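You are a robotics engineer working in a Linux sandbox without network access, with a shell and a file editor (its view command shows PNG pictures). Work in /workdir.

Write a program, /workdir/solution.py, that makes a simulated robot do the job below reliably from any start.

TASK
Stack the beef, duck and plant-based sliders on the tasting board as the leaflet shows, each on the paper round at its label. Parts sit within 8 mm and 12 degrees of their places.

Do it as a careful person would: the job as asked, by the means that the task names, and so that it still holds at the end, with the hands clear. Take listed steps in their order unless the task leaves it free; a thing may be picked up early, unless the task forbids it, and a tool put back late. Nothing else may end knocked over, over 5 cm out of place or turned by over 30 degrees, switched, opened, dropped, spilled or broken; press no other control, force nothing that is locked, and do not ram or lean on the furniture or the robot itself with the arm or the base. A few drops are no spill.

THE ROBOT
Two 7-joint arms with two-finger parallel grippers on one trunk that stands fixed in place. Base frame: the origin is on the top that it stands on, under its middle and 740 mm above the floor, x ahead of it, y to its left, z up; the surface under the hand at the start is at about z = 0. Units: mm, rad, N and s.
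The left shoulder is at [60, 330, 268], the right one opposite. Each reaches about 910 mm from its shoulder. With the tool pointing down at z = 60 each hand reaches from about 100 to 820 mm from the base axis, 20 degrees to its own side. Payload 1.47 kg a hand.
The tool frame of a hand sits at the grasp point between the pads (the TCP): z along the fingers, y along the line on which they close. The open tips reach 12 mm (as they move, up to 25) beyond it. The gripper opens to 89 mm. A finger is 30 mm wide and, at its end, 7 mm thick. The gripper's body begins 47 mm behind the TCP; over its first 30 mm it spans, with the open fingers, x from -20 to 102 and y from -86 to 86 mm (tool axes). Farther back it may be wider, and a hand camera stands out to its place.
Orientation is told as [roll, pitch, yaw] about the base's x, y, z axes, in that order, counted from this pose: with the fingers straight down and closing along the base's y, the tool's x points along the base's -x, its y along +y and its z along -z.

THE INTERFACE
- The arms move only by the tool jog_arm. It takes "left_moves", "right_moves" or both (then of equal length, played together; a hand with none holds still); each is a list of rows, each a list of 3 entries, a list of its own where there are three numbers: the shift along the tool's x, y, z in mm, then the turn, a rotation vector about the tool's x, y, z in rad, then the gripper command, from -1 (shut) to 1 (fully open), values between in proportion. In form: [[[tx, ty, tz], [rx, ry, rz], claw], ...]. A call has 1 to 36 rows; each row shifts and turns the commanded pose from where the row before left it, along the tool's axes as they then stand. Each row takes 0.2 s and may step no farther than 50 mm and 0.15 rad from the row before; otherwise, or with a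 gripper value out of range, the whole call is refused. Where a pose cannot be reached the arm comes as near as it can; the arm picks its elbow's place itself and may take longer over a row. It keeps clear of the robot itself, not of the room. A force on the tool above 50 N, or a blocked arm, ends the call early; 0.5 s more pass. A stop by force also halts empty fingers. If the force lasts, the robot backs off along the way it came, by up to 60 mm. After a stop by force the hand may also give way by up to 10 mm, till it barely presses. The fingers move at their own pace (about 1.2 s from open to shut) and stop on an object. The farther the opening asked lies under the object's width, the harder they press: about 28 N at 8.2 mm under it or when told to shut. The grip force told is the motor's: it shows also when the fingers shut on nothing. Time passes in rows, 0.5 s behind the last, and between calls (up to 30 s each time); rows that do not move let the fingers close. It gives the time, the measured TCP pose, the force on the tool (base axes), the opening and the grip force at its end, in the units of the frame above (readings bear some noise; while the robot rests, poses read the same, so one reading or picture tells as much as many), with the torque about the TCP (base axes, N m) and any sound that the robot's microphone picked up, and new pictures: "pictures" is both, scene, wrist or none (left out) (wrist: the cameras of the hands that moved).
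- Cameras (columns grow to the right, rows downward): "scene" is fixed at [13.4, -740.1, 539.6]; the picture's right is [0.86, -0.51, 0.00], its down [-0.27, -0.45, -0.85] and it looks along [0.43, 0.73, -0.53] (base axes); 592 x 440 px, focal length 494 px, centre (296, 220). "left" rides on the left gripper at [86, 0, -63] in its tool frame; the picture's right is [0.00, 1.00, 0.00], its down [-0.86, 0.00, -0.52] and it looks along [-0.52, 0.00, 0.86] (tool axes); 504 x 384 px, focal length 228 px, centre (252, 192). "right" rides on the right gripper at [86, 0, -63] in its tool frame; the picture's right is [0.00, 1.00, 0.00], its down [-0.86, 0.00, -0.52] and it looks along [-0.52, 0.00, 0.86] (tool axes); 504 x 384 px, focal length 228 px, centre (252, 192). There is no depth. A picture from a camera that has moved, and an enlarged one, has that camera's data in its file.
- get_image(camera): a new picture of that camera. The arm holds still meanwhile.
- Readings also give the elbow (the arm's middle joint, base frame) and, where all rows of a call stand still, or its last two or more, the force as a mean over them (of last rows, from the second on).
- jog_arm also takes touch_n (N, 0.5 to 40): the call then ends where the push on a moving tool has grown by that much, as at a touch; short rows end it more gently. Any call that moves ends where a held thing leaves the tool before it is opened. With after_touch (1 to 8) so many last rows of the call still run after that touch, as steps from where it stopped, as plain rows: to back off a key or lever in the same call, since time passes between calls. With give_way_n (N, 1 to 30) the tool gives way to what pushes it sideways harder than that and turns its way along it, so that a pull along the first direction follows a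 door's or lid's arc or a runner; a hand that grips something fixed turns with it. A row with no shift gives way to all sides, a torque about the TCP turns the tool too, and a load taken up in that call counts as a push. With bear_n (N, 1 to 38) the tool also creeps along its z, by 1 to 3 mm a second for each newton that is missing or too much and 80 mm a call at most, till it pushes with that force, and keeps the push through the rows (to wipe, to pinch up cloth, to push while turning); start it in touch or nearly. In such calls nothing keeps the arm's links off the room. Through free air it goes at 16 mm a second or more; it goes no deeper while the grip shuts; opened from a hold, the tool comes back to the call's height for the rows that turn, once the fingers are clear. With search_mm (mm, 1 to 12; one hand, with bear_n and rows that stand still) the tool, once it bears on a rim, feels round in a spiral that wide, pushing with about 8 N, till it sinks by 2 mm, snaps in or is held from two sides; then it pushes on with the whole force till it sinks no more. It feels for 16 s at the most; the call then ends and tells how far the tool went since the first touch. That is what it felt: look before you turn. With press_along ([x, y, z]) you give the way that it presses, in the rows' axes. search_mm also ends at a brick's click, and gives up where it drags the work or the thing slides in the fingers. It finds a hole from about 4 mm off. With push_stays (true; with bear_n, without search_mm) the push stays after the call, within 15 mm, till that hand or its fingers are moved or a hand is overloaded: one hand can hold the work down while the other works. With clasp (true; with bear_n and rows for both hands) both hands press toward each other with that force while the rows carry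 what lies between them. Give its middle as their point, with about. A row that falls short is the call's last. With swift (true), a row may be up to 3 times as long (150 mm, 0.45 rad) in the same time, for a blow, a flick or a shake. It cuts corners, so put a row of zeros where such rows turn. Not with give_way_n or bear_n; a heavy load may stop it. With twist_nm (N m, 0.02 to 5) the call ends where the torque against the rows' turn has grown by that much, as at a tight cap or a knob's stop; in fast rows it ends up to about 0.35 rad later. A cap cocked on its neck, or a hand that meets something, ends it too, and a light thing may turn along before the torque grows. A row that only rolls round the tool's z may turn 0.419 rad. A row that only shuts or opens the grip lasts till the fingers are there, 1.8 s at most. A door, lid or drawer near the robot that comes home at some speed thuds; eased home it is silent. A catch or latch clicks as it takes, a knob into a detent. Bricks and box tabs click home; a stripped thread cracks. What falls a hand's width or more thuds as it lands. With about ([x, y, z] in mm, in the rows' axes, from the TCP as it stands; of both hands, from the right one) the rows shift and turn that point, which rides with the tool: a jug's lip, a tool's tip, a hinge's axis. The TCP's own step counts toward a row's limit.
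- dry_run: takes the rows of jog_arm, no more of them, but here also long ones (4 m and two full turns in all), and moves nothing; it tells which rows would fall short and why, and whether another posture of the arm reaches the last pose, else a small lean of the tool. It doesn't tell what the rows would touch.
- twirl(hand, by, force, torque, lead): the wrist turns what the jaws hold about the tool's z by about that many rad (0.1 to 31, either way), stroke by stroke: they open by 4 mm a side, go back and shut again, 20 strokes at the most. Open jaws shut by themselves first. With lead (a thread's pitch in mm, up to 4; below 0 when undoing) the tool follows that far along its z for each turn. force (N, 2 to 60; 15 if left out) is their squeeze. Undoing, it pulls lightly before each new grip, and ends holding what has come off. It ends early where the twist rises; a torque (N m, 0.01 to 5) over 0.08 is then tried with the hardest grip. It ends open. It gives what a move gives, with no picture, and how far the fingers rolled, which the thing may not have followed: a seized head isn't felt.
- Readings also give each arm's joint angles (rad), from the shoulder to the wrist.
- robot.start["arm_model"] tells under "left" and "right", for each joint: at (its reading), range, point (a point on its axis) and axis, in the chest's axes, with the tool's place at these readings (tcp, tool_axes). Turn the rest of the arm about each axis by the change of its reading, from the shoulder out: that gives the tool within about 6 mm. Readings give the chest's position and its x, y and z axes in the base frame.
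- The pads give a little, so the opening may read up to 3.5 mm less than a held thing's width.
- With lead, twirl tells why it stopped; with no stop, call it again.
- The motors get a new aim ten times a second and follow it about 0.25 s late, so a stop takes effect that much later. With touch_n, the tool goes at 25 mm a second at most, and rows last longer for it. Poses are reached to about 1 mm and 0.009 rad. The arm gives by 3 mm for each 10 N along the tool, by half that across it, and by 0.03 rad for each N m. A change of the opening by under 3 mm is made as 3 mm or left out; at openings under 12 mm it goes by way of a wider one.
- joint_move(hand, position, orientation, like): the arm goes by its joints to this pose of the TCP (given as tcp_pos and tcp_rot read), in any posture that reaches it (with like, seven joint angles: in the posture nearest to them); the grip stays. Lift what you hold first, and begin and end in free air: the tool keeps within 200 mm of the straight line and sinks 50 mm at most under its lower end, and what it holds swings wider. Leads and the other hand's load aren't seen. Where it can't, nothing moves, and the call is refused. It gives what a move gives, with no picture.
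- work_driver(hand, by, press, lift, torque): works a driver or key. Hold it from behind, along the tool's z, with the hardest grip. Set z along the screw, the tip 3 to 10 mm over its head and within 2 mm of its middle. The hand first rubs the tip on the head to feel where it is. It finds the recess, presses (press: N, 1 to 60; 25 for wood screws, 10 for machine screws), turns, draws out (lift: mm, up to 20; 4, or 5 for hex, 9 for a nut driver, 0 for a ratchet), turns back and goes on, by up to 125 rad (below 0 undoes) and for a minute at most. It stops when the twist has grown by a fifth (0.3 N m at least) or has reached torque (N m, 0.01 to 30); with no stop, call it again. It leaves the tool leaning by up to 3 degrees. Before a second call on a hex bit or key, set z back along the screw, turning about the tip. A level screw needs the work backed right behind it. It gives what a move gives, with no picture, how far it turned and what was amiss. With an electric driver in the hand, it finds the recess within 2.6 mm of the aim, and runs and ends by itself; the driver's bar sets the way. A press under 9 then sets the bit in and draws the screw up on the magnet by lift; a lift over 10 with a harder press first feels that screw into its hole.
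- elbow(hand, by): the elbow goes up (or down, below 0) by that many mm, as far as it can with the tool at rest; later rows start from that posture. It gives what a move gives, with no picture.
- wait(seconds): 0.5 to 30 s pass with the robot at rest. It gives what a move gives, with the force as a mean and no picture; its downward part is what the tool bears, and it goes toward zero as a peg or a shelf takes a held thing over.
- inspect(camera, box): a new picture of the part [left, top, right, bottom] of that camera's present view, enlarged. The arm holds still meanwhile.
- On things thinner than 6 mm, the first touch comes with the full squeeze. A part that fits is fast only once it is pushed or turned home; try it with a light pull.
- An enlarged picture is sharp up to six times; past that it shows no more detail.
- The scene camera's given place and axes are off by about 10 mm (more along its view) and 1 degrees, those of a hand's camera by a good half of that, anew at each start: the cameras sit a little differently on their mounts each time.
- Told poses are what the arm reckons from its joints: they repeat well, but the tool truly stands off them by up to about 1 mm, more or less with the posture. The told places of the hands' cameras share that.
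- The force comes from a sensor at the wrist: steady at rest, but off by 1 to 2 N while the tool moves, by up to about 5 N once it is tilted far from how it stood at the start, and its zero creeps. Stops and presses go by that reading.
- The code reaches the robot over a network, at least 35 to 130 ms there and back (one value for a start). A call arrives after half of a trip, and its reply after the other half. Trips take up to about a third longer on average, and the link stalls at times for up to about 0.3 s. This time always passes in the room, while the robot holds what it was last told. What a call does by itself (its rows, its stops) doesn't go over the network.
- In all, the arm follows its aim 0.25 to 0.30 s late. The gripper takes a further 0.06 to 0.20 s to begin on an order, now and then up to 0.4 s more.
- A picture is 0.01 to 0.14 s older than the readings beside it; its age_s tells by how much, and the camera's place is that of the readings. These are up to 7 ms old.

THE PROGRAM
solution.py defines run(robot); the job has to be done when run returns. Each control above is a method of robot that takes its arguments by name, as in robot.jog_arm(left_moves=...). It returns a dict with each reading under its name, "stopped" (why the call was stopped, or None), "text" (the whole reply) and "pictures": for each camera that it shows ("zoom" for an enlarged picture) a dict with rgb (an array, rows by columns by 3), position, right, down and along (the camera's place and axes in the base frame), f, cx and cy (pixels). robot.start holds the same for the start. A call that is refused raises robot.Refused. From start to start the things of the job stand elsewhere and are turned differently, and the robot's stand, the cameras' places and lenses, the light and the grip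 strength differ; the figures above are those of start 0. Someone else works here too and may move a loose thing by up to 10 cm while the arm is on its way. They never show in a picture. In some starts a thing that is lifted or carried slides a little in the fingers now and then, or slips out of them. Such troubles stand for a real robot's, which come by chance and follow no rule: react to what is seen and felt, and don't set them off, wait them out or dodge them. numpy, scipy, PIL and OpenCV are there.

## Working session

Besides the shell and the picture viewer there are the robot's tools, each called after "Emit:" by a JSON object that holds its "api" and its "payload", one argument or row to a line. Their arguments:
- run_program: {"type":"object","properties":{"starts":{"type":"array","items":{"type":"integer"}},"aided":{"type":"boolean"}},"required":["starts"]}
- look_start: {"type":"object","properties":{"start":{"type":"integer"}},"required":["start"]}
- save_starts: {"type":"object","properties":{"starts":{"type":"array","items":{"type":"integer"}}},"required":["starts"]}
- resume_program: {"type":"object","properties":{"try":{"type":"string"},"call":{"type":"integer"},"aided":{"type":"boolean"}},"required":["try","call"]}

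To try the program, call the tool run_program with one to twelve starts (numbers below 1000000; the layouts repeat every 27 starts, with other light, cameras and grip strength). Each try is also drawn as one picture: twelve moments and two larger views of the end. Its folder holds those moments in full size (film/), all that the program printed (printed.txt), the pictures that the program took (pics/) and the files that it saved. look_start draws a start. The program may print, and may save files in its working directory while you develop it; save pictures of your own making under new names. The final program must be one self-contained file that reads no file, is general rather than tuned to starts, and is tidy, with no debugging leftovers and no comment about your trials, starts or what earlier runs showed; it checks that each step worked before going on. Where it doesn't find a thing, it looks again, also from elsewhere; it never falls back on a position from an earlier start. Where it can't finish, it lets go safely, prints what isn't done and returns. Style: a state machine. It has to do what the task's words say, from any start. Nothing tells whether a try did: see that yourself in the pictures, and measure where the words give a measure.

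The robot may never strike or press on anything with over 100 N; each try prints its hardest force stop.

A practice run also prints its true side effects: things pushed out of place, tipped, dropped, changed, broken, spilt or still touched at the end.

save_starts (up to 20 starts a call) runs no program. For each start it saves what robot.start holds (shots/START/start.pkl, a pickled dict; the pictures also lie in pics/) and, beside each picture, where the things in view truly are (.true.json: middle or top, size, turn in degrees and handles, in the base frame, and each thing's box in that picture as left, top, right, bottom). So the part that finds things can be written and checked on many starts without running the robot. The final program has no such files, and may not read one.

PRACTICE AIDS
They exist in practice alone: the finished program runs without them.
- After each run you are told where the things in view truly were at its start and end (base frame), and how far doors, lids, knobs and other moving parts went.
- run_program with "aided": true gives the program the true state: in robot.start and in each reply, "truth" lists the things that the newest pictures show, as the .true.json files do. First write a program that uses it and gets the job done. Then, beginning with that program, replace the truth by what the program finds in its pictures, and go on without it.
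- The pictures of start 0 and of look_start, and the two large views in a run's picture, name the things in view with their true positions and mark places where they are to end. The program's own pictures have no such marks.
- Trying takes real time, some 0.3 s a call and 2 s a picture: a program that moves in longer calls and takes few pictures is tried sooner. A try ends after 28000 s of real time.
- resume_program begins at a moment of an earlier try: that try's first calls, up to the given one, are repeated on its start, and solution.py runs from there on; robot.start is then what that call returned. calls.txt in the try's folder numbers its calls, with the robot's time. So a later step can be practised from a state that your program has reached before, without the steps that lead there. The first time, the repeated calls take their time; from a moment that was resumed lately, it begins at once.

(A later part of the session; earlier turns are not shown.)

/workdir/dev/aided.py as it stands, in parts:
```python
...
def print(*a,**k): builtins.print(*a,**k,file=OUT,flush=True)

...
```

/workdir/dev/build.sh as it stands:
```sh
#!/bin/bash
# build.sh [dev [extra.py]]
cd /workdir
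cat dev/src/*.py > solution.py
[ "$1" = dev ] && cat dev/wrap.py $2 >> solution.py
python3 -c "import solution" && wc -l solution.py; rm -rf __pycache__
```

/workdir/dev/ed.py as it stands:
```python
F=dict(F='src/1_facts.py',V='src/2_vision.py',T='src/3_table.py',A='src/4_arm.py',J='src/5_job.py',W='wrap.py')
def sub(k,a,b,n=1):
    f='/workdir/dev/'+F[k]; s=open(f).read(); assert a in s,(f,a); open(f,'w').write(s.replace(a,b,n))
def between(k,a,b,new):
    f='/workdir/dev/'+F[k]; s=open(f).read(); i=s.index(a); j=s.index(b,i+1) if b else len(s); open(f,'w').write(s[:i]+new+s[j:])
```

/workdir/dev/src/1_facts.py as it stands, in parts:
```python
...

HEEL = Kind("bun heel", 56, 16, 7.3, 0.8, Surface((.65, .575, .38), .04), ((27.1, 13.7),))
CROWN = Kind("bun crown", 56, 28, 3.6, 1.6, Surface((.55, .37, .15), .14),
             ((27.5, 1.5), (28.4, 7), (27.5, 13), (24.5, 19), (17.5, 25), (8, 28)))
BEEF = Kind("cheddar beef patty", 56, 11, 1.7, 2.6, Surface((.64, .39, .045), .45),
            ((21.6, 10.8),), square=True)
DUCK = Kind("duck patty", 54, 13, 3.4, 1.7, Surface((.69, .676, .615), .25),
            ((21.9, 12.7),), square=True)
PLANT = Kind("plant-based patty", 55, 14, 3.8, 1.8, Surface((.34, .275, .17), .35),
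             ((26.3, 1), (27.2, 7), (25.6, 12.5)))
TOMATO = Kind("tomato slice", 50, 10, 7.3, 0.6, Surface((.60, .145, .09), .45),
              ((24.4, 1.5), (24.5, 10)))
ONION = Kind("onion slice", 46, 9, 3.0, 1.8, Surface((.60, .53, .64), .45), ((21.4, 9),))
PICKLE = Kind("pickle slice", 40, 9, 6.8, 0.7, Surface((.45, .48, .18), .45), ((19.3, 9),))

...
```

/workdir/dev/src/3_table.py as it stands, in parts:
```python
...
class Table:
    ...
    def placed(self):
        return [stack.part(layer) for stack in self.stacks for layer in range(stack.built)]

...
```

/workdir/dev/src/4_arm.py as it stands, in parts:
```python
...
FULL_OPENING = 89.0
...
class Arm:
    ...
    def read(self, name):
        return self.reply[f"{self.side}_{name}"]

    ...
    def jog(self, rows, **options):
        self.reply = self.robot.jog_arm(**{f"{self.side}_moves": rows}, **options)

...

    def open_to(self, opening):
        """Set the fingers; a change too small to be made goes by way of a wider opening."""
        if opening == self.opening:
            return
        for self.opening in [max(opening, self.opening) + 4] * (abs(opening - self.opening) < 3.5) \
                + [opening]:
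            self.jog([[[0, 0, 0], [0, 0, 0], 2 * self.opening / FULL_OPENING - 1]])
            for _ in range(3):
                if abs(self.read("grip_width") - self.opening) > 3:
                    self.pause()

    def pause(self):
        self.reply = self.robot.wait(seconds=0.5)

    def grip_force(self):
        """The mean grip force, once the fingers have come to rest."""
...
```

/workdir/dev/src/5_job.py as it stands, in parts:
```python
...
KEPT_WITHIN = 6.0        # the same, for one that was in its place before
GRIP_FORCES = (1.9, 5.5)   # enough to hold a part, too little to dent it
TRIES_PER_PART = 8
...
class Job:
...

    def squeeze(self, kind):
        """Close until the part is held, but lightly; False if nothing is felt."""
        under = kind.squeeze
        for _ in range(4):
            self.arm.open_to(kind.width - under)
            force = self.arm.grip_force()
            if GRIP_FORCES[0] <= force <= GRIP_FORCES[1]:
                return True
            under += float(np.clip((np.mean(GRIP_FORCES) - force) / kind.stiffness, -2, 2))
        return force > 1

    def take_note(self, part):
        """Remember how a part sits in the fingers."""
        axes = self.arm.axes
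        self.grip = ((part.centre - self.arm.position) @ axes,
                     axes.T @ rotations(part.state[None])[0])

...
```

```bash
cd /workdir/dev; python3 - <<'E'
from ed import *
sub('F','"bun heel", 56, 16, 7.3, 0.8','"bun heel", 56, 16, 6.3, 0.8')
sub('F','"bun crown", 56, 28, 3.6, 1.6','"bun crown", 56, 28, 3.3, 1.6')
sub('F','patty", 56, 11, 1.7, 2.6','patty", 56, 11, 1.5, 2.6')
sub('F','patty", 54, 13, 3.4, 1.7','patty", 54, 13, 3.0, 1.7')
sub('F','patty", 55, 14, 3.8, 1.8','patty", 55, 14, 3.6, 1.8')
sub('F','slice", 50, 10, 7.3, 0.6','slice", 50, 10, 5.8, 0.6')
sub('F','slice", 46, 9, 3.0, 1.8','slice", 46, 9, 2.6, 1.8')
sub('F','slice", 40, 9, 6.8, 0.7','slice", 40, 9, 5.0, 0.7')
sub('J',"GRIP_FORCES = (1.9, 5.5) ","GRIP_FORCES = (1.0, 2.2, 5.5) ")
sub('J',"# enough to hold a part, too little to dent it","# the least that holds a part, the aim, the most that won't dent it")
between('J',"    def squeeze(self","    def take_note",'''    def squeeze(self, kind):
        """Close until the part is held, but lightly; False if nothing is felt."""
        least, aim, most = GRIP_FORCES
        under = kind.squeeze
        for _ in range(4):
            self.arm.open_to(kind.width - under)
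            force = self.arm.grip_force()
            if least <= force <= most:
                break
            under += float(np.clip((aim - force) / kind.stiffness, -2, 1.5))
        return force >= least

''')
between('A',"    def open_to(self","    def pause",'''    def open_to(self, opening):
        """Set the fingers; as they overshoot in small steps, those go by way of a wider opening."""
        if opening == self.opening:
            return
        detour = [max(opening, self.opening) + 5.5] if abs(opening - self.opening) < 4.5 else []
        for self.opening in detour + [opening]:
            self.jog([[[0, 0, 0], [0, 0, 0], 2 * self.opening / FULL_OPENING - 1]])
            for _ in range(4):
                if abs(self.read("grip_width") - self.opening) > 3:
                    self.pause()

''')
E
cat > x_odd.py <<'E'
_sq = Job.squeeze
def _odd(self, kind):
    arm = self.arm; n = c = 0; want = 1 + 2 * (len(self.table.placed()) % 2)
    if kind in (PICKLE, TOMATO, ONION):
        while n < want and c < 45:
            c += 1; asked = kind.width - kind.squeeze
            arm.opening = asked; arm.jog([[[0, 0, 0], [0, 0, 0], 2 * asked / 89 - 1]]); rs = [(arm.read('grip_width'), arm.read('finger_force'))]
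            for _ in range(2): arm.pause(); rs.append((arm.read('grip_width'), arm.read('finger_force')))
            rs = np.array(rs)
            if np.ptp(rs[:, 0]) > 1.5 or rs[:, 1].max() > 6: n += 1; arm.grip_force()
            arm.open_to(kind.width + 12)
        print(kind.name[:6], '%d/%d' % (n, c), end='; ')
    return _sq(self, kind)
Job.squeeze = _odd
E
./build.sh dev dev/x_odd.py
```

```text
1532 solution.py
```

Emit:
{"api": "run_program", "payload": {
  "starts": [14,15,17],
  "aided": true
}}

```text
start 14: the program ran to its end; ended at 1360 s after 1121 calls; force stops 0; side effects: none; picture: runs/024_start14/film.png
truly, at the start (base frame, mm): tasting board middle [315.0, 52.0, 8.0], turned 161.0 degrees; slider bun heel middle [263.0, 423.0, 12.0], turned -70.0 degrees; cheddar beef patty middle [184.0, -171.0, 10.0], turned -89.0 degrees; cheddar beef patty middle [272.0, -340.0, 10.0], turned -89.0 degrees; pickle slice middle [187.0, -341.0, 9.0], turned -89.0 degrees; sesame slider crown middle [343.0, 452.0, 18.0], turned -70.0 degrees; slider bun heel middle [292.0, 343.0, 12.0], turned -70.0 degrees; white cheese duck patty middle [356.0, -253.0, 11.0], turned -89.0 degrees; tomato slice middle [269.0, -170.0, 9.0], turned -89.0 degrees; red onion slice middle [271.0, -255.0, 9.0], turned -89.0 degrees; sesame slider crown middle [372.0, 372.0, 18.0], turned -70.0 degrees; slider bun heel middle [321.0, 263.0, 12.0], turned -70.0 degrees; tomato slice middle [357.0, -338.0, 9.0], turned -89.0 degrees; plain plant-based patty middle [186.0, -256.0, 11.0], turned -89.0 degrees; pickle slice middle [354.0, -168.0, 9.0], turned -89.0 degrees; sesame slider crown middle [400.0, 292.0, 18.0], turned -70.0 degrees
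truly, at the end (base frame, mm): tasting board middle [315.0, 52.0, 8.0], turned 161.0 degrees; slider bun heel middle [220.0, 70.0, 24.0], turned -89.0 degrees; cheddar beef patty middle [403.0, 8.0, 37.0], turned -19.0 degrees; cheddar beef patty middle [402.0, 8.0, 48.0], turned -109.0 degrees; pickle slice middle [223.0, 71.0, 60.0], turned -41.0 degrees; sesame slider crown middle [220.0, 70.0, 79.0], turned -87.0 degrees; slider bun heel middle [310.0, 39.0, 24.0], turned -94.0 degrees; white cheese duck patty middle [312.0, 38.0, 38.0], turned -17.0 degrees; tomato slice middle [221.0, 67.0, 37.0], turned -75.0 degrees; red onion slice middle [313.0, 38.0, 59.0], turned -71.0 degrees; sesame slider crown middle [310.0, 39.0, 78.0], turned -100.0 degrees; slider bun heel middle [402.0, 10.0, 24.0], turned -106.0 degrees; tomato slice middle [312.0, 38.0, 50.0], turned -109.0 degrees; plain plant-based patty middle [222.0, 69.0, 49.0], turned -65.0 degrees; sesame slider crown middle [401.0, 8.0, 77.0], turned -136.0 degrees; shallow bun pan middle [332.0, 358.0, 6.0], turned -70.0 degrees
tomato 2/45; tomato 3/25; pickle 3/13; onion  0/45; pickle 3/32; The three sliders are stacked.
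t=1360 calls=1121 cpu=23

start 15: the program ran to its end; ended at 1182 s after 894 calls; force stops 0; side effects: none; picture: runs/024_start15/film.png
truly, at the start (base frame, mm): tasting board middle [361.0, 55.0, 8.0], turned -83.0 degrees; slider bun heel middle [348.0, 479.0, 12.0], turned -106.0 degrees; cheddar beef patty middle [243.0, -183.0, 10.0], turned -104.0 degrees; cheddar beef patty middle [285.0, -368.0, 10.0], turned -104.0 degrees; pickle slice middle [203.0, -348.0, 9.0], turned -104.0 degrees; sesame slider crown middle [430.0, 455.0, 18.0], turned -106.0 degrees; slider bun heel middle [325.0, 397.0, 12.0], turned -106.0 degrees; white cheese duck patty middle [388.0, -305.0, 11.0], turned -104.0 degrees; tomato slice middle [325.0, -203.0, 9.0], turned -104.0 degrees; red onion slice middle [305.0, -285.0, 9.0], turned -104.0 degrees; sesame slider crown middle [406.0, 374.0, 18.0], turned -106.0 degrees; slider bun heel middle [301.0, 315.0, 12.0], turned -106.0 degrees; tomato slice middle [368.0, -388.0, 9.0], turned -104.0 degrees; plain plant-based patty middle [223.0, -265.0, 11.0], turned -104.0 degrees; pickle slice middle [408.0, -223.0, 9.0], turned -104.0 degrees; sesame slider crown middle [383.0, 292.0, 18.0], turned -106.0 degrees
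truly, at the end (base frame, mm): tasting board middle [361.0, 55.0, 8.0], turned -83.0 degrees; slider bun heel middle [365.0, 153.0, 24.0], turned -88.0 degrees; cheddar beef patty middle [363.0, 151.0, 37.0], turned -83.0 degrees; cheddar beef patty middle [363.0, 148.0, 48.0], turned -83.0 degrees; pickle slice middle [383.0, -39.0, 60.0], turned -64.0 degrees; sesame slider crown middle [363.0, 153.0, 77.0], turned 146.0 degrees; slider bun heel middle [376.0, 58.0, 24.0], turned -130.0 degrees; white cheese duck patty middle [374.0, 56.0, 38.0], turned -82.0 degrees; tomato slice middle [386.0, -39.0, 37.0], turned -104.0 degrees; red onion slice middle [373.0, 56.0, 59.0], turned -80.0 degrees; sesame slider crown middle [375.0, 58.0, 78.0], turned -94.0 degrees; slider bun heel middle [388.0, -36.0, 24.0], turned -160.0 degrees; tomato slice middle [374.0, 56.0, 50.0], turned -74.0 degrees; plain plant-based patty middle [386.0, -38.0, 49.0], turned -86.0 degrees; pickle slice middle [362.0, 149.0, 58.0], turned -111.0 degrees; sesame slider crown middle [388.0, -36.0, 79.0], turned -99.0 degrees
tomato 3/7; tomato 3/6; pickle 3/24; onion  0/45; pickle 3/21; The three sliders are stacked.
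t=1182 calls=894 cpu=28 approach(duck0 #74)

start 17: the program ran to its end; ended at 1465 s after 1229 calls; force stops 0; side effects: none; picture: runs/024_start17/film.png
truly, at the start (base frame, mm): tasting board middle [267.0, -1.0, 8.0], turned -144.0 degrees; slider bun heel middle [228.0, 433.0, 12.0], turned -87.0 degrees; cheddar beef patty middle [224.0, -257.0, 10.0], turned -82.0 degrees; cheddar beef patty middle [332.0, -413.0, 10.0], turned -82.0 degrees; pickle slice middle [247.0, -425.0, 9.0], turned -82.0 degrees; sesame slider crown middle [313.0, 438.0, 18.0], turned -87.0 degrees; slider bun heel middle [233.0, 349.0, 12.0], turned -87.0 degrees; white cheese duck patty middle [404.0, -317.0, 11.0], turned -82.0 degrees; tomato slice middle [308.0, -245.0, 9.0], turned -82.0 degrees; red onion slice middle [320.0, -329.0, 9.0], turned -82.0 degrees; sesame slider crown middle [318.0, 354.0, 18.0], turned -87.0 degrees; slider bun heel middle [238.0, 264.0, 12.0], turned -87.0 degrees; tomato slice middle [416.0, -402.0, 9.0], turned -82.0 degrees; plain plant-based patty middle [235.0, -341.0, 11.0], turned -82.0 degrees; pickle slice middle [392.0, -233.0, 9.0], turned -82.0 degrees; sesame slider crown middle [323.0, 269.0, 18.0], turned -87.0 degrees
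truly, at the end (base frame, mm): tasting board middle [267.0, -1.0, 8.0], turned -144.0 degrees; slider bun heel middle [274.0, -13.0, 24.0], turned -159.0 degrees; cheddar beef patty middle [353.0, 43.0, 37.0], turned -54.0 degrees; cheddar beef patty middle [353.0, 42.0, 48.0], turned -54.0 degrees; pickle slice middle [199.0, -68.0, 60.0], turned -39.0 degrees; sesame slider crown middle [274.0, -13.0, 78.0], turned -99.0 degrees; slider bun heel middle [351.0, 43.0, 24.0], turned -110.0 degrees; white cheese duck patty middle [276.0, -13.0, 38.0], turned -52.0 degrees; tomato slice middle [198.0, -69.0, 37.0], turned -75.0 degrees; red onion slice middle [275.0, -14.0, 59.0], turned -52.0 degrees; sesame slider crown middle [351.0, 42.0, 77.0], turned -110.0 degrees; slider bun heel middle [197.0, -69.0, 24.0], turned -110.0 degrees; tomato slice middle [275.0, -13.0, 50.0], turned 22.0 degrees; plain plant-based patty middle [199.0, -69.0, 49.0], turned -46.0 degrees; pickle slice middle [352.0, 42.0, 58.0], turned -87.0 degrees; sesame slider crown middle [197.0, -68.0, 79.0], turned -111.0 degrees
tomato 1/45; tomato 0/45; pickle 3/16; onion  0/45; pickle 3/42; The three sliders are stacked.
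t=1465 calls=1229 cpu=23
```

```bash
cd /workdir/dev; ls; wc -l src/*.py; cat src/1_facts.py
```

```text
aided.py
base.py
build.sh
bundle0.py
cal.pkl
cal.py
cal2.pkl
data.py
ed.py
errs.py
faces.pkl
leaf.py
mont.py
out.txt
score.py
seg.sh
src
t1.py
t2.py
t3.py
t4.py
t5.py
vt.py
vt2.py
vt3.py
wrap.py
x_drop.py
x_hard.py
x_odd.py
  167 src/1_facts.py
  355 src/2_vision.py
  121 src/3_table.py
  297 src/4_arm.py
  485 src/5_job.py
 1425 total
"""Stack the beef, duck and plant-based sliders on the tasting board.

A state machine surveys the table with the hand cameras, calibrates them on the
board's paper rounds, and then builds the sliders layer by layer.  Each part is
measured before the grasp, watched in the fingers and measured again on its
stack; one that has been moved or has slipped is looked for and taken anew.

Units are mm, rad and N, in the base frame unless said otherwise.
"""
from dataclasses import dataclass
from enum import Enum, auto
from itertools import combinations, permutations
from typing import NamedTuple

import cv2
import numpy as np
from scipy.ndimage import gaussian_filter1d, maximum_filter, maximum_filter1d
from scipy.optimize import least_squares, linear_sum_assignment
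from scipy.spatial.transform import Rotation


# ---------------------------------------------------------------- the things

class Surface(NamedTuple):
    colour: tuple     # where white paper is (1, 1, 1)
    gloss: float      # how much white glare may lie on it


class Kind(NamedTuple):
    name: str
    width: float
    height: float
    squeeze: float    # opening under its width that just holds it
    stiffness: float  # grip force for each further mm
    top: Surface
    rings: tuple      # (radius, height) of the circles that bound the top's colour
    square: bool = False    # topped by a square of cheese, whose half side is that radius


HEEL = Kind("bun heel", 56, 16, 6.3, 0.8, Surface((.65, .575, .38), .04), ((27.1, 13.7),))
CROWN = Kind("bun crown", 56, 28, 3.3, 1.6, Surface((.55, .37, .15), .14),
             ((27.5, 1.5), (28.4, 7), (27.5, 13), (24.5, 19), (17.5, 25), (8, 28)))
BEEF = Kind("cheddar beef patty", 56, 11, 1.5, 2.6, Surface((.64, .39, .045), .45),
            ((21.6, 10.8),), square=True)
DUCK = Kind("duck patty", 54, 13, 3.0, 1.7, Surface((.69, .676, .615), .25),
            ((21.9, 12.7),), square=True)
PLANT = Kind("plant-based patty", 55, 14, 3.6, 1.8, Surface((.34, .275, .17), .35),
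             ((26.3, 1), (27.2, 7), (25.6, 12.5)))
TOMATO = Kind("tomato slice", 50, 10, 5.8, 0.6, Surface((.60, .145, .09), .45),
              ((24.4, 1.5), (24.5, 10)))
ONION = Kind("onion slice", 46, 9, 2.6, 1.8, Surface((.60, .53, .64), .45), ((21.4, 9),))
PICKLE = Kind("pickle slice", 40, 9, 5.0, 0.7, Surface((.45, .48, .18), .45), ((19.3, 9),))

# The leaflet: each slider's label colour and its layers from the bottom up.
SLIDERS = {
    "beef": ((.88, .58, .60), (HEEL, BEEF, BEEF, PICKLE, CROWN)),
    "duck": ((.95, .80, .53), (HEEL, DUCK, TOMATO, ONION, CROWN)),
    "plant": ((.47, .63, .48), (HEEL, TOMATO, PLANT, PICKLE, CROWN)),
}
ALL_PARTS = [kind for _, layers in SLIDERS.values() for kind in layers]
BUNS = (HEEL, CROWN)

BOARD_SIZE, BOARD_TOP = (290, 130), 16.0
WOOD = Surface((.45, .34, .29), .14)
ROUND_RADIUS = 36.1
ROUNDS = np.array([[-95.0, 14.0], [0.0, 14.0], [95.0, 14.0]])     # in the board's axes
LABELS = np.array([[-95.0, -45.0], [0.0, -45.0], [95.0, -45.0]])
LABEL_SIZE = (66, 23)
BUN_PAN, FILLING_PAN = (280, 195), (280, 280)
PAN_FLOOR, PAN_RIM, RIM_WIDTH = 4.0, 11.0, 9.0
LEAFLET_FOOT, LEAFLET_SLOPE = 480.0, 0.33    # the leaflet leans back from about this x


# ------------------------------------------------------------------ geometry

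def wrap(angle, period=2 * np.pi):
    return (angle + period / 2) % period - period / 2


def heading(angle):
    return np.stack([np.cos(angle), np.sin(angle)], axis=-1)


def distance(a, b):
    """Horizontal distance between two points."""
    return float(np.hypot(a[0] - b[0], a[1] - b[1]))


def at_height(xy, z):
    xy = np.asarray(xy, float)
    return np.concatenate([xy, np.broadcast_to(z, xy.shape[:-1])[..., None]], axis=-1)


def turned(xy, angle):
    c, s = np.cos(angle), np.sin(angle)
    return xy @ np.array([[c, s], [-s, c]])


def circle(count):
    return heading(np.arange(count) * 2 * np.pi / count)


def rectangle(size, count, reach=0.85):
    """Points along a rectangle's sides, short of the corners, and their normals."""
    normals = np.repeat(circle(4).round(), count, axis=0)
    along = np.tile(np.linspace(-reach, reach, count), 4)[:, None] * turned(normals, np.pi / 2)
    return (normals + along) * size / 2, normals


def fingertip(opening):
    """How far the fingertips reach beyond the TCP."""
    return float(np.interp(opening, [30, 40, 50, 56, 65, 75, 89],
                           [25, 24.4, 23, 21.9, 20.2, 17.5, 12.4]))


@dataclass(eq=False)
class Slab:
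    """A rectangular thing that lies flat: the board or a pan."""
    centre: np.ndarray
    yaw: float
    size: tuple

    def place(self, local):
        return self.centre + turned(local, self.yaw)

    def outside(self, xy):
        """Distance from the outline, below 0 within it."""
        over = np.abs(turned(xy - self.centre, -self.yaw)) - np.array(self.size) / 2
        return np.linalg.norm(np.maximum(over, 0), axis=-1) + np.minimum(over.max(axis=-1), 0)


@dataclass(eq=False)
class Part:
    """A slider part; its state is its centre, its tilt about x and y, and its yaw."""
    kind: Kind
    state: np.ndarray
    score: float = 0.0

    @classmethod
    def lying(cls, kind, xy, floor, yaw=0.0):
        return cls(kind, np.array([*xy[:2], floor + kind.height / 2, 0, 0, yaw], float))

    @property
    def centre(self):
        return self.state[:3]

    @property
    def yaw(self):
        return self.state[5]

    @property
    def tilt(self):
        return float(np.hypot(*self.state[3:5]))

    @property
    def bottom(self):
        return self.state[2] - self.kind.height / 2

    @property
    def top(self):
        return self.state[2] + self.kind.height / 2 + self.kind.width / 2 * np.sin(self.tilt)


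def rotations(states):
    """Rotation matrices of an array of states."""
    tilt = Rotation.from_rotvec(at_height(states[:, 3:5], 0))
    return (tilt * Rotation.from_rotvec(states[:, 5:] * [0, 0, 1])).as_matrix()
```

```bash
cd /workdir/dev; cat src/5_job.py
```

```text
# ---------------------------------------------------------- the state machine

class State(Enum):
    SURVEY = auto()      # sweep the table with both cameras and find the board
    CALIBRATE = auto()   # fit the cameras, read the labels, find the parts and pans
    CHOOSE = auto()      # pick the next layer and a part for it
    SEARCH = auto()      # look for a part that is not where it was
    APPROACH = auto()    # plan the move and line the fingers up on the part
    GRASP = auto()       # reach down, squeeze lightly, lift
    CARRY = auto()       # take the part over its stack
    SET_DOWN = auto()    # lower it, centre it, let go
    CHECK = auto()       # measure it on the stack
    REVIEW = auto()      # measure the tops of all stacks
    DONE = auto()
    STUCK = auto()


PLACED_WITHIN = 4.5      # a part farther from its place is set again
KEPT_WITHIN = 6.0        # the same, for one that was in its place before
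GRIP_FORCES = (1.0, 2.2, 5.5)   # the least that holds a part, the aim, the most that won't dent it
TRIES_PER_PART = 8
HOVER = 50.0             # of the fingertips over a part's underside, to look at it


class Job:
    def __init__(self, robot):
        self.robot = robot
        self.arms = [Arm(robot, "left"), Arm(robot, "right")]
        self.table = Table()
        self.views, self.surveys = [], 0
        self.stack = self.part = self.plan = None
        self.grip = None          # the held part's state in the tool's axes
        self.sag = 0.0            # how far it has slid down in the fingers
        self.view = None          # the latest view of it there
        self.shaken = False       # whether something has fallen since the stacks were measured
        self.trail = []           # places where a lost part may be
        self.shunned = []         # yaws at which the fingers were blocked
        self.tries = {}
        self.trouble = "it was interrupted"

    def run(self):
        state = State.SURVEY
        try:
            while state not in (State.DONE, State.STUCK):
                state = getattr(self, state.name.lower())()
        except self.robot.Refused as refusal:
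            state = self.stuck(f"a call was refused ({refusal})")
        self.let_go()
        for arm in self.arms:
            self.park(arm)
        self.report(state)

    def stuck(self, trouble):
        self.trouble = trouble
        return State.STUCK

    def report(self, state):
        if state is State.DONE:
            print("The three sliders are stacked.")
            return
        print(f"Not finished: {self.trouble}.")
        built = {stack.name: stack.built for stack in self.table.stacks}
        for name, (_, layers) in SLIDERS.items():
            lacking = [kind.name for kind in layers[built.get(name, 0):]]
            if lacking:
                print(f"The {name} slider lacks: {', '.join(lacking)}.")

    # ---- moving the empty hand

    def free_route(self, arm, goal):
        return route(self.table, arm, arm.pose, goal, hand_points(arm.opening), 24, 40)

    def travel(self, arm, goal):
        """Take the empty hand to a pose; True if it got there."""
        if arm.move(self.free_route(arm, goal)):
            return True
        self.straighten(arm)
        return arm.move(self.free_route(arm, goal))

    def straighten(self, arm):
        """Rise into free air and take the twist out of the arm."""
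        pose = arm.pose._replace(z=max(arm.pose.z, 190))
        clear = arm.within_reach(np.array([pose._replace(x=min(pose.x, 400), lean=0)]))[0]
        arm.move([pose, clear], step=30)
        arm.straighten()

    def park(self, arm):
        if not arm.parked:
            xy = arm.column + 400 * heading(0.9 * arm.sign)
            self.travel(arm, Pose(*xy, 260, arm.unwound(xy, 2.6 * arm.sign)))
            arm.parked = True

    def use(self, arm):
        """Make an arm the working one, with the other out of its way."""
        for other in self.arms:
            if other is not arm:
                self.park(other)
        self.arm = arm
        arm.pause()

    def arms_by_nearness(self, xy):
        return sorted(self.arms, key=lambda arm: distance(arm.column, xy))

    def turn_to(self, xy):
        """Change arms if the working one is too far from a place."""
        if distance(self.arm.column, xy) > 660:
            self.use(self.arms_by_nearness(xy)[0])

    def look_from(self, xy, z, yaw):
        """A view with the working hand as near to a pose as it can safely get."""
        arm = self.arm
        pose = np.array([Pose(xy[0], xy[1], z, arm.unwound(xy, yaw))])
        pose[:, 0] -= np.maximum(past_leaflet(pose, hand_points(arm.opening)) + 10, 0)
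        self.travel(arm, arm.within_reach(pose)[0])
        return arm.look()

    def look_around(self, xy, stations):
        """Views of a place from (height, turn of the hand from the arm's line) stations."""
        arm = self.arm
        yaws = [arm.bearing(xy) + np.pi + arm.sign * turn for _, turn in stations]
        order = list(zip(stations, yaws))
        if abs(yaws[-1] - arm.pose.yaw) < abs(yaws[0] - arm.pose.yaw):
            order.reverse()
        return [self.look_from(xy, z, yaw) for (z, _), yaw in order]

    def sweep(self, x):
        """Views of the whole table, from a line across it."""
        views = []
        for arm in sorted(self.arms, key=lambda arm: arm is not self.arm):
            self.use(arm)
            for y in sorted((-80, 110, 300, 480), reverse=arm.parked):
                views.append(self.look_from(np.array([x, y * arm.sign]), 250, arm.sign * np.pi / 2))
        return views

    # ---- states

    def survey(self):
        self.views += self.sweep((300, 380, 270)[self.surveys])
        self.surveys += 1
        self.table.board = find_board(self.views)
        if self.table.board:
            return State.CALIBRATE
        return State.SURVEY if self.surveys < 3 else self.stuck("the board was not found")

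    def calibrate(self):
        table = self.table
        for arm in sorted(self.arms, key=lambda arm: arm is not self.arm):
            self.use(arm)
            self.views += self.look_around(table.board.centre,
                                           ((170, -2.1), (115, -0.9), (200, 0.3), (130, 1.5)))
        misfit, counts = calibrate(self.views, table.board)
        names = read_labels(self.views, table.board) if misfit < 0.6 and min(counts) >= 7 else None
        if not names:
            self.views = []
            return State.SURVEY if self.surveys < 3 else self.stuck("the board could not be read")
        table.stacks = [Stack(name, table.board, index) for index, name in enumerate(names)]
        table.loose = find_parts(self.views, ALL_PARTS)
        for size, buns in ((BUN_PAN, True), (FILLING_PAN, False)):
            parts = [part for part in table.loose if (part.kind in BUNS) == buns]
            if len(parts) >= 4:
                table.pans.append(fit_pan(self.views, parts, size)[0])
        return State.CHOOSE

    def choose(self):
        table = self.table
        if self.stack is None:
            layer = min(stack.built for stack in table.stacks)
            due = [stack for stack in table.stacks if stack.built == layer < len(stack.layers)]
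            if not due:
                return State.REVIEW
            column = self.arms[due[0].layers[layer] not in BUNS].column
            self.stack = max(due, key=lambda stack: distance(stack.centre, column))
        stack = self.stack
        kind, task = stack.layers[stack.built], (stack, stack.built)
        self.tries[task] = self.tries.get(task, 0) + 1
        if self.tries[task] > TRIES_PER_PART:
            return self.stuck(f"the {kind.name} could not be put on the {stack.name} slider")
        if self.part not in table.loose:
            spare = [part for part in table.loose if part.kind is kind]
            if self.trail or not spare:
                return State.SEARCH
            self.part = min(spare, key=lambda part: distance(part.centre, stack.centre))
        if stack.holds(self.part, stack.built, PLACED_WITHIN):
            table.loose.remove(self.part)
            return self.advance()
        return State.APPROACH

    def advance(self):
        """The part lies on its stack."""
        self.stack.built += 1
        self.stack = self.part = None
        self.trail, self.shunned = [], []
        return State.REVIEW if self.shaken else State.CHOOSE

    def lose(self, *places):
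        """Strike the part from the record and note where to look for it."""
        if self.part in self.table.loose:
            self.table.loose.remove(self.part)
        self.part, self.grip = None, None
        self.trail = gather([np.array(place[:2]) for place in places], 120)
        return State.CHOOSE

    def search(self):
        table, kind = self.table, self.stack.layers[self.stack.built]
        trail, self.trail = self.trail, []
        for views in self.lookouts(trail):
            for stray in table.strays(views, kind)[:3]:
                self.turn_to(stray.centre)
                z = max(stray.top + 75, 130)
                near = self.look_around(stray.centre[:2], ((z, -1.4), (z, 0), (z, 1.4)))
                part = table.measure(near, stray, shift=4)
                if part.score > SEEN and not table.knows(near, part):
                    table.loose.append(part)
                    self.part = part
                    return State.CHOOSE
        if any(part.kind is kind for part in table.loose):
            return State.CHOOSE
        return self.stuck(f"a {kind.name} was not found")

    def lookouts(self, trail):
        """Sets of views that cover ever more of the table."""
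        for place in trail:
            yield self.look_around(place, ((200, -1.0), (200, 1.0)))
        yield self.sweep(300)
        yield self.sweep(390) + self.sweep(200)

    def pick_pose(self, plan, level):
        return Pose(*poses_around(self.part.centre, level, plan.pick_yaw, plan.pick_lean, plan.opening))

    def put_pose(self, plan, level):
        return Pose(*poses_around(self.stack.centre, level, plan.put_yaw, plan.put_lean,
                                  self.part.kind.width))

    def make_plan(self):
        """Choose an arm and a plan that it can follow from where it is."""
        part, stack = self.part, self.stack
        for arm in self.arms_by_nearness((part.centre[:2] + stack.centre) / 2
                                         + [0, 200 if part.kind in BUNS else -200]):
            self.use(arm)
            for straightened in (False, True):
                if arm.twisted or straightened:
                    self.straighten(arm)
                options = plans(self.table, arm, part, stack, self.shunned)
                for _, plan in zip(range(12 if straightened else 3), options):
                    pick = self.pick_pose(plan, part.bottom)
                    path = np.vstack([
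                        self.free_route(arm, self.pick_pose(plan, part.bottom + HOVER)), pick,
                        carry_route(self.table, arm, pick, self.put_pose(plan, stack.top),
                                    hand_points(part.kind.width), stack, part)])
                    if arm.reaches(path):
                        return plan
        return None

    def approach(self):
        table, part = self.table, self.part
        self.plan = plan = self.make_plan()
        if not plan:
            return self.stuck(f"no way was found to take the {part.kind.name}")
        arm, planned = self.arm, part.centre.copy()
        arm.open_to(plan.opening)
        if not self.travel(arm, self.pick_pose(plan, part.bottom + HOVER)):
            self.shunned.append(plan.pick_yaw)
            return State.CHOOSE
        view = arm.look()
        seen = table.follow(view, part)
        for other in table.loose:
            if other is not part and distance(other.centre, planned) < 130 \
                    and best_views([view], other.centre, 1):
                table.follow(view, other)
        for _ in range(6):
            if not seen:
                self.shunned.append(plan.pick_yaw)
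                return self.lose(part.centre)
            if distance(part.centre, planned) > 8:
                return self.watch()
            ready = self.pick_pose(plan, part.top + 6)
            floor = table.lowest(np.array([ready]), hand_points(plan.opening), 2)[0]
            ready = ready._replace(z=max(ready.z, floor + 3))
            if not arm.move([ready._replace(z=max(arm.pose.z, ready.z)), ready], step=20):
                break
            before = part.centre.copy()
            seen = table.follow(arm.look(), part)
            if seen and distance(part.centre, before) < 2:
                return State.GRASP
        self.shunned.append(plan.pick_yaw)
        return State.CHOOSE

    def watch(self):
        """The part has been moved: see where it has come to lie before planning anew."""
        self.arm.rise_to(max(self.arm.pose.z, self.part.top + 90))
        for _ in range(8):
            before = self.part.centre.copy()
            if not self.table.follow(self.arm.look(), self.part):
                return self.lose(before)
            if distance(self.part.centre, before) < 1.5:
                break
        return State.CHOOSE

    def grasp(self):
        table, arm, part, plan = self.table, self.arm, self.part, self.plan
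        kind, ready = part.kind, arm.pose
        on_hard_floor = part.tilt == 0 and part.bottom <= BOARD_TOP
        goal = self.pick_pose(plan, part.bottom - 3 * on_hard_floor)
        if arm.off(goal._replace(z=ready.z)) > 1.9:
            arm.move([goal._replace(z=ready.z)])
        arm.move([goal], step=2.2, touch_n=2)
        level = arm.pose.z - tip_drop(plan.opening, plan.pick_lean)
        if level > part.bottom + min(kind.height - 4.5, 7):
            self.shunned.append(plan.pick_yaw)
            arm.rise_to(ready.z + 30)
            return State.CHOOSE
        if on_hard_floor:
            level = max(level, part.bottom - 1)
            if level < part.bottom + 2:
                part.state[2] += level - part.bottom
        closed = kind.width - kind.squeeze - 1
        arm.move([goal._replace(z=level + TIP_CLEARANCE + tip_drop(closed, plan.pick_lean))], step=5)
        if not self.squeeze(kind):
            arm.open_to(plan.opening)
            arm.rise_to(ready.z + 30)
            return self.lose(part.centre)
        table.loose.remove(part)
        self.take_note(part)
        self.trail = [part.centre.copy()]
        lifted = arm.pose._replace(z=arm.pose.z + 20)
        for _ in range(2):
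            if arm.move([lifted], step=10):
                break
        return State.CARRY if self.still_held() else self.dropped()

    def squeeze(self, kind):
        """Close until the part is held, but lightly; False if nothing is felt."""
        least, aim, most = GRIP_FORCES
        under = kind.squeeze
        for _ in range(4):
            self.arm.open_to(kind.width - under)
            force = self.arm.grip_force()
            if least <= force <= most:
                break
            under += float(np.clip((aim - force) / kind.stiffness, -2, 1.5))
        return force >= least

    def take_note(self, part):
        """Remember how a part sits in the fingers."""
        axes = self.arm.axes
        self.grip = ((part.centre - self.arm.position) @ axes,
                     axes.T @ rotations(part.state[None])[0])

    def held(self, pose=None):
        """Where the held part is, or would be at a pose, if it has not slid."""
        pose = self.arm.pose if pose is None else pose
        axes = tool_axes(pose)
        frame = axes @ self.grip[1]
        tilt = np.cross([0, 0, 1], frame[:, 2])[:2]
        yaw = np.arctan2(frame[1, 0] - frame[0, 1], frame[0, 0] + frame[1, 1])
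        return Part(self.part.kind, np.r_[pose[:3] + axes @ self.grip[0], tilt, yaw])

    def still_held(self):
        """Feel and look between the fingers; the part may have slid in them or out of them."""
        self.view = self.arm.look()
        expected = self.held()
        part = fit_part([self.view], expected, shift=1, rise=3.5)
        seen = part.score > SEEN and distance(part.centre, expected.centre) < 4
        self.sag = float(np.clip(expected.bottom - part.bottom, 0, 9)) if seen else 6.0
        return self.arm.read("finger_force") > 0.7 or self.arm.grip_force() > 0.5 \
            or seen and part.score > SEEN + 0.15 and self.sag < 5

    def dropped(self):
        """The fingers are empty: get clear, then see to the stacks and look for the part."""
        arm = self.arm
        here, self.shaken = arm.position, True
        arm.rise_to(here[2] + 40)
        arm.open_to(self.plan.opening)
        return self.lose(here, (here + self.trail[0]) / 2, *self.trail)

    def loaded_hand(self):
        kind = self.part.kind
        rim = at_height(kind.width / 2 * circle(12), -kind.height / 2 - self.sag)
        return np.vstack([hand_points(kind.width), self.grip[0] + rim @ self.grip[1].T])

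    def resting_pose(self):
        """The pose at which the held part rests on the stack, centred and square to the board."""
        pose = np.array(self.put_pose(self.plan, self.stack.top))
        ideal = self.stack.part(self.stack.built)
        if ideal.kind.square:
            pose[3] += wrap(ideal.yaw - self.held(pose).yaw, np.pi / 2)
        pose[:3] += ideal.centre - self.held(pose).centre
        return Pose(*pose)

    def carry(self):
        arm, board_checked = self.arm, False
        for attempt in range(4):
            rest = self.resting_pose()
            goal = rest._replace(z=rest.z + 14 + self.sag)
            arrived = arm.move(carry_route(self.table, arm, arm.pose, goal, self.loaded_hand(),
                                           self.stack), step=22)
            if not self.still_held():
                return self.dropped()
            if arrived and (board_checked or self.follow_board([self.view])):
                return State.SET_DOWN
            board_checked |= arrived
            if not arrived and attempt:
                self.straighten(arm)
        self.let_go()
        self.shunned.append(self.plan.pick_yaw)
        return self.lose(*self.trail)

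    def follow_board(self, views):
        """True if the views show the board in its place; if not, it is looked for."""
        board = self.table.board
        found, score = fit_board(views, board, 3)
        if score > BOARD_SEEN and distance(found.centre, board.centre) < 3.5:
            return True
        found, score = refind_board(self.look_around(board.centre, ((170, -0.7), (170, 0.7))), board)
        if score > BOARD_SEEN and np.abs(found.place(ROUNDS) - board.place(ROUNDS)).max() > 2.5:
            board.centre, board.yaw = found.centre, found.yaw
        return False

    def set_down(self):
        arm, stack, kind = self.arm, self.stack, self.part.kind
        rest = self.resting_pose()
        for _ in range(3):
            above = rest._replace(z=rest.z + 6 + self.sag)
            arm.move([above._replace(z=max(above.z, arm.pose.z)), above], step=10)
            arm.move([rest], step=1.6, touch_n=2)
            expected = self.held()
            part = fit_part([arm.look()], Part.lying(kind, expected.centre, stack.top, expected.yaw), 3)
            if part.score < SEEN - 0.1:
                break
            along = heading(rest.yaw)
            part.state[:2] = expected.centre[:2] + along * ((part.centre - expected.centre)[:2] @ along)
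            if stack.holds(part, stack.built, 3):
                break
            self.take_note(part)
            self.sag = 0.0
            rest = self.resting_pose()
            arm.rise_to(arm.pose.z + 5, step=5)
        arm.open_to(kind.width + 10)
        self.grip = None
        arm.rise_to(arm.pose.z + HOVER, step=15)
        return State.CHECK

    def check(self):
        stack = self.stack
        part = fit_part([self.arm.look()], stack.part(stack.built))
        if not stack.holds(part, stack.built, PLACED_WITHIN):
            return self.lose(stack.centre, *self.trail)
        return self.advance()

    def review(self):
        table = self.table
        self.shaken = False
        begun = [stack for stack in table.stacks if stack.built]
        for stack in sorted(begun, key=lambda stack: distance(stack.centre, self.arm.position)):
            self.turn_to(stack.centre)
            z = stack.top + 75
            views = self.look_around(stack.centre, ((z, -0.8), (z, 0.8)))
            self.follow_board(views)
            part = fit_part(views, stack.part(stack.built - 1), shift=4, rise=3, tilt=0.05)
            if not stack.holds(part, stack.built - 1, KEPT_WITHIN):
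                stack.built -= 1
                self.stack, self.shaken = stack, True
                return self.lose(stack.centre)
        finished = all(stack.built == len(stack.layers) for stack in table.stacks)
        return State.DONE if finished else State.CHOOSE

    def let_go(self):
        """Set a part that is still held down where it was taken from."""
        if self.grip is None:
            return
        arm = self.arm
        pose = np.array([arm.pose._replace(x=self.trail[0][0], y=self.trail[0][1])])
        pose[:, 2] = self.table.lowest(pose, self.loaded_hand(), 0) + 12
        arm.move(route(self.table, arm, arm.pose, pose[0], self.loaded_hand(), 13, 16), step=22)
        arm.move([arm.pose._replace(z=arm.pose.z - 40)], step=2, touch_n=2)
        arm.open_to(self.part.kind.width + 10)
        self.grip = None
        arm.rise_to(arm.pose.z + HOVER)


def run(robot):
    Job(robot).run()
```

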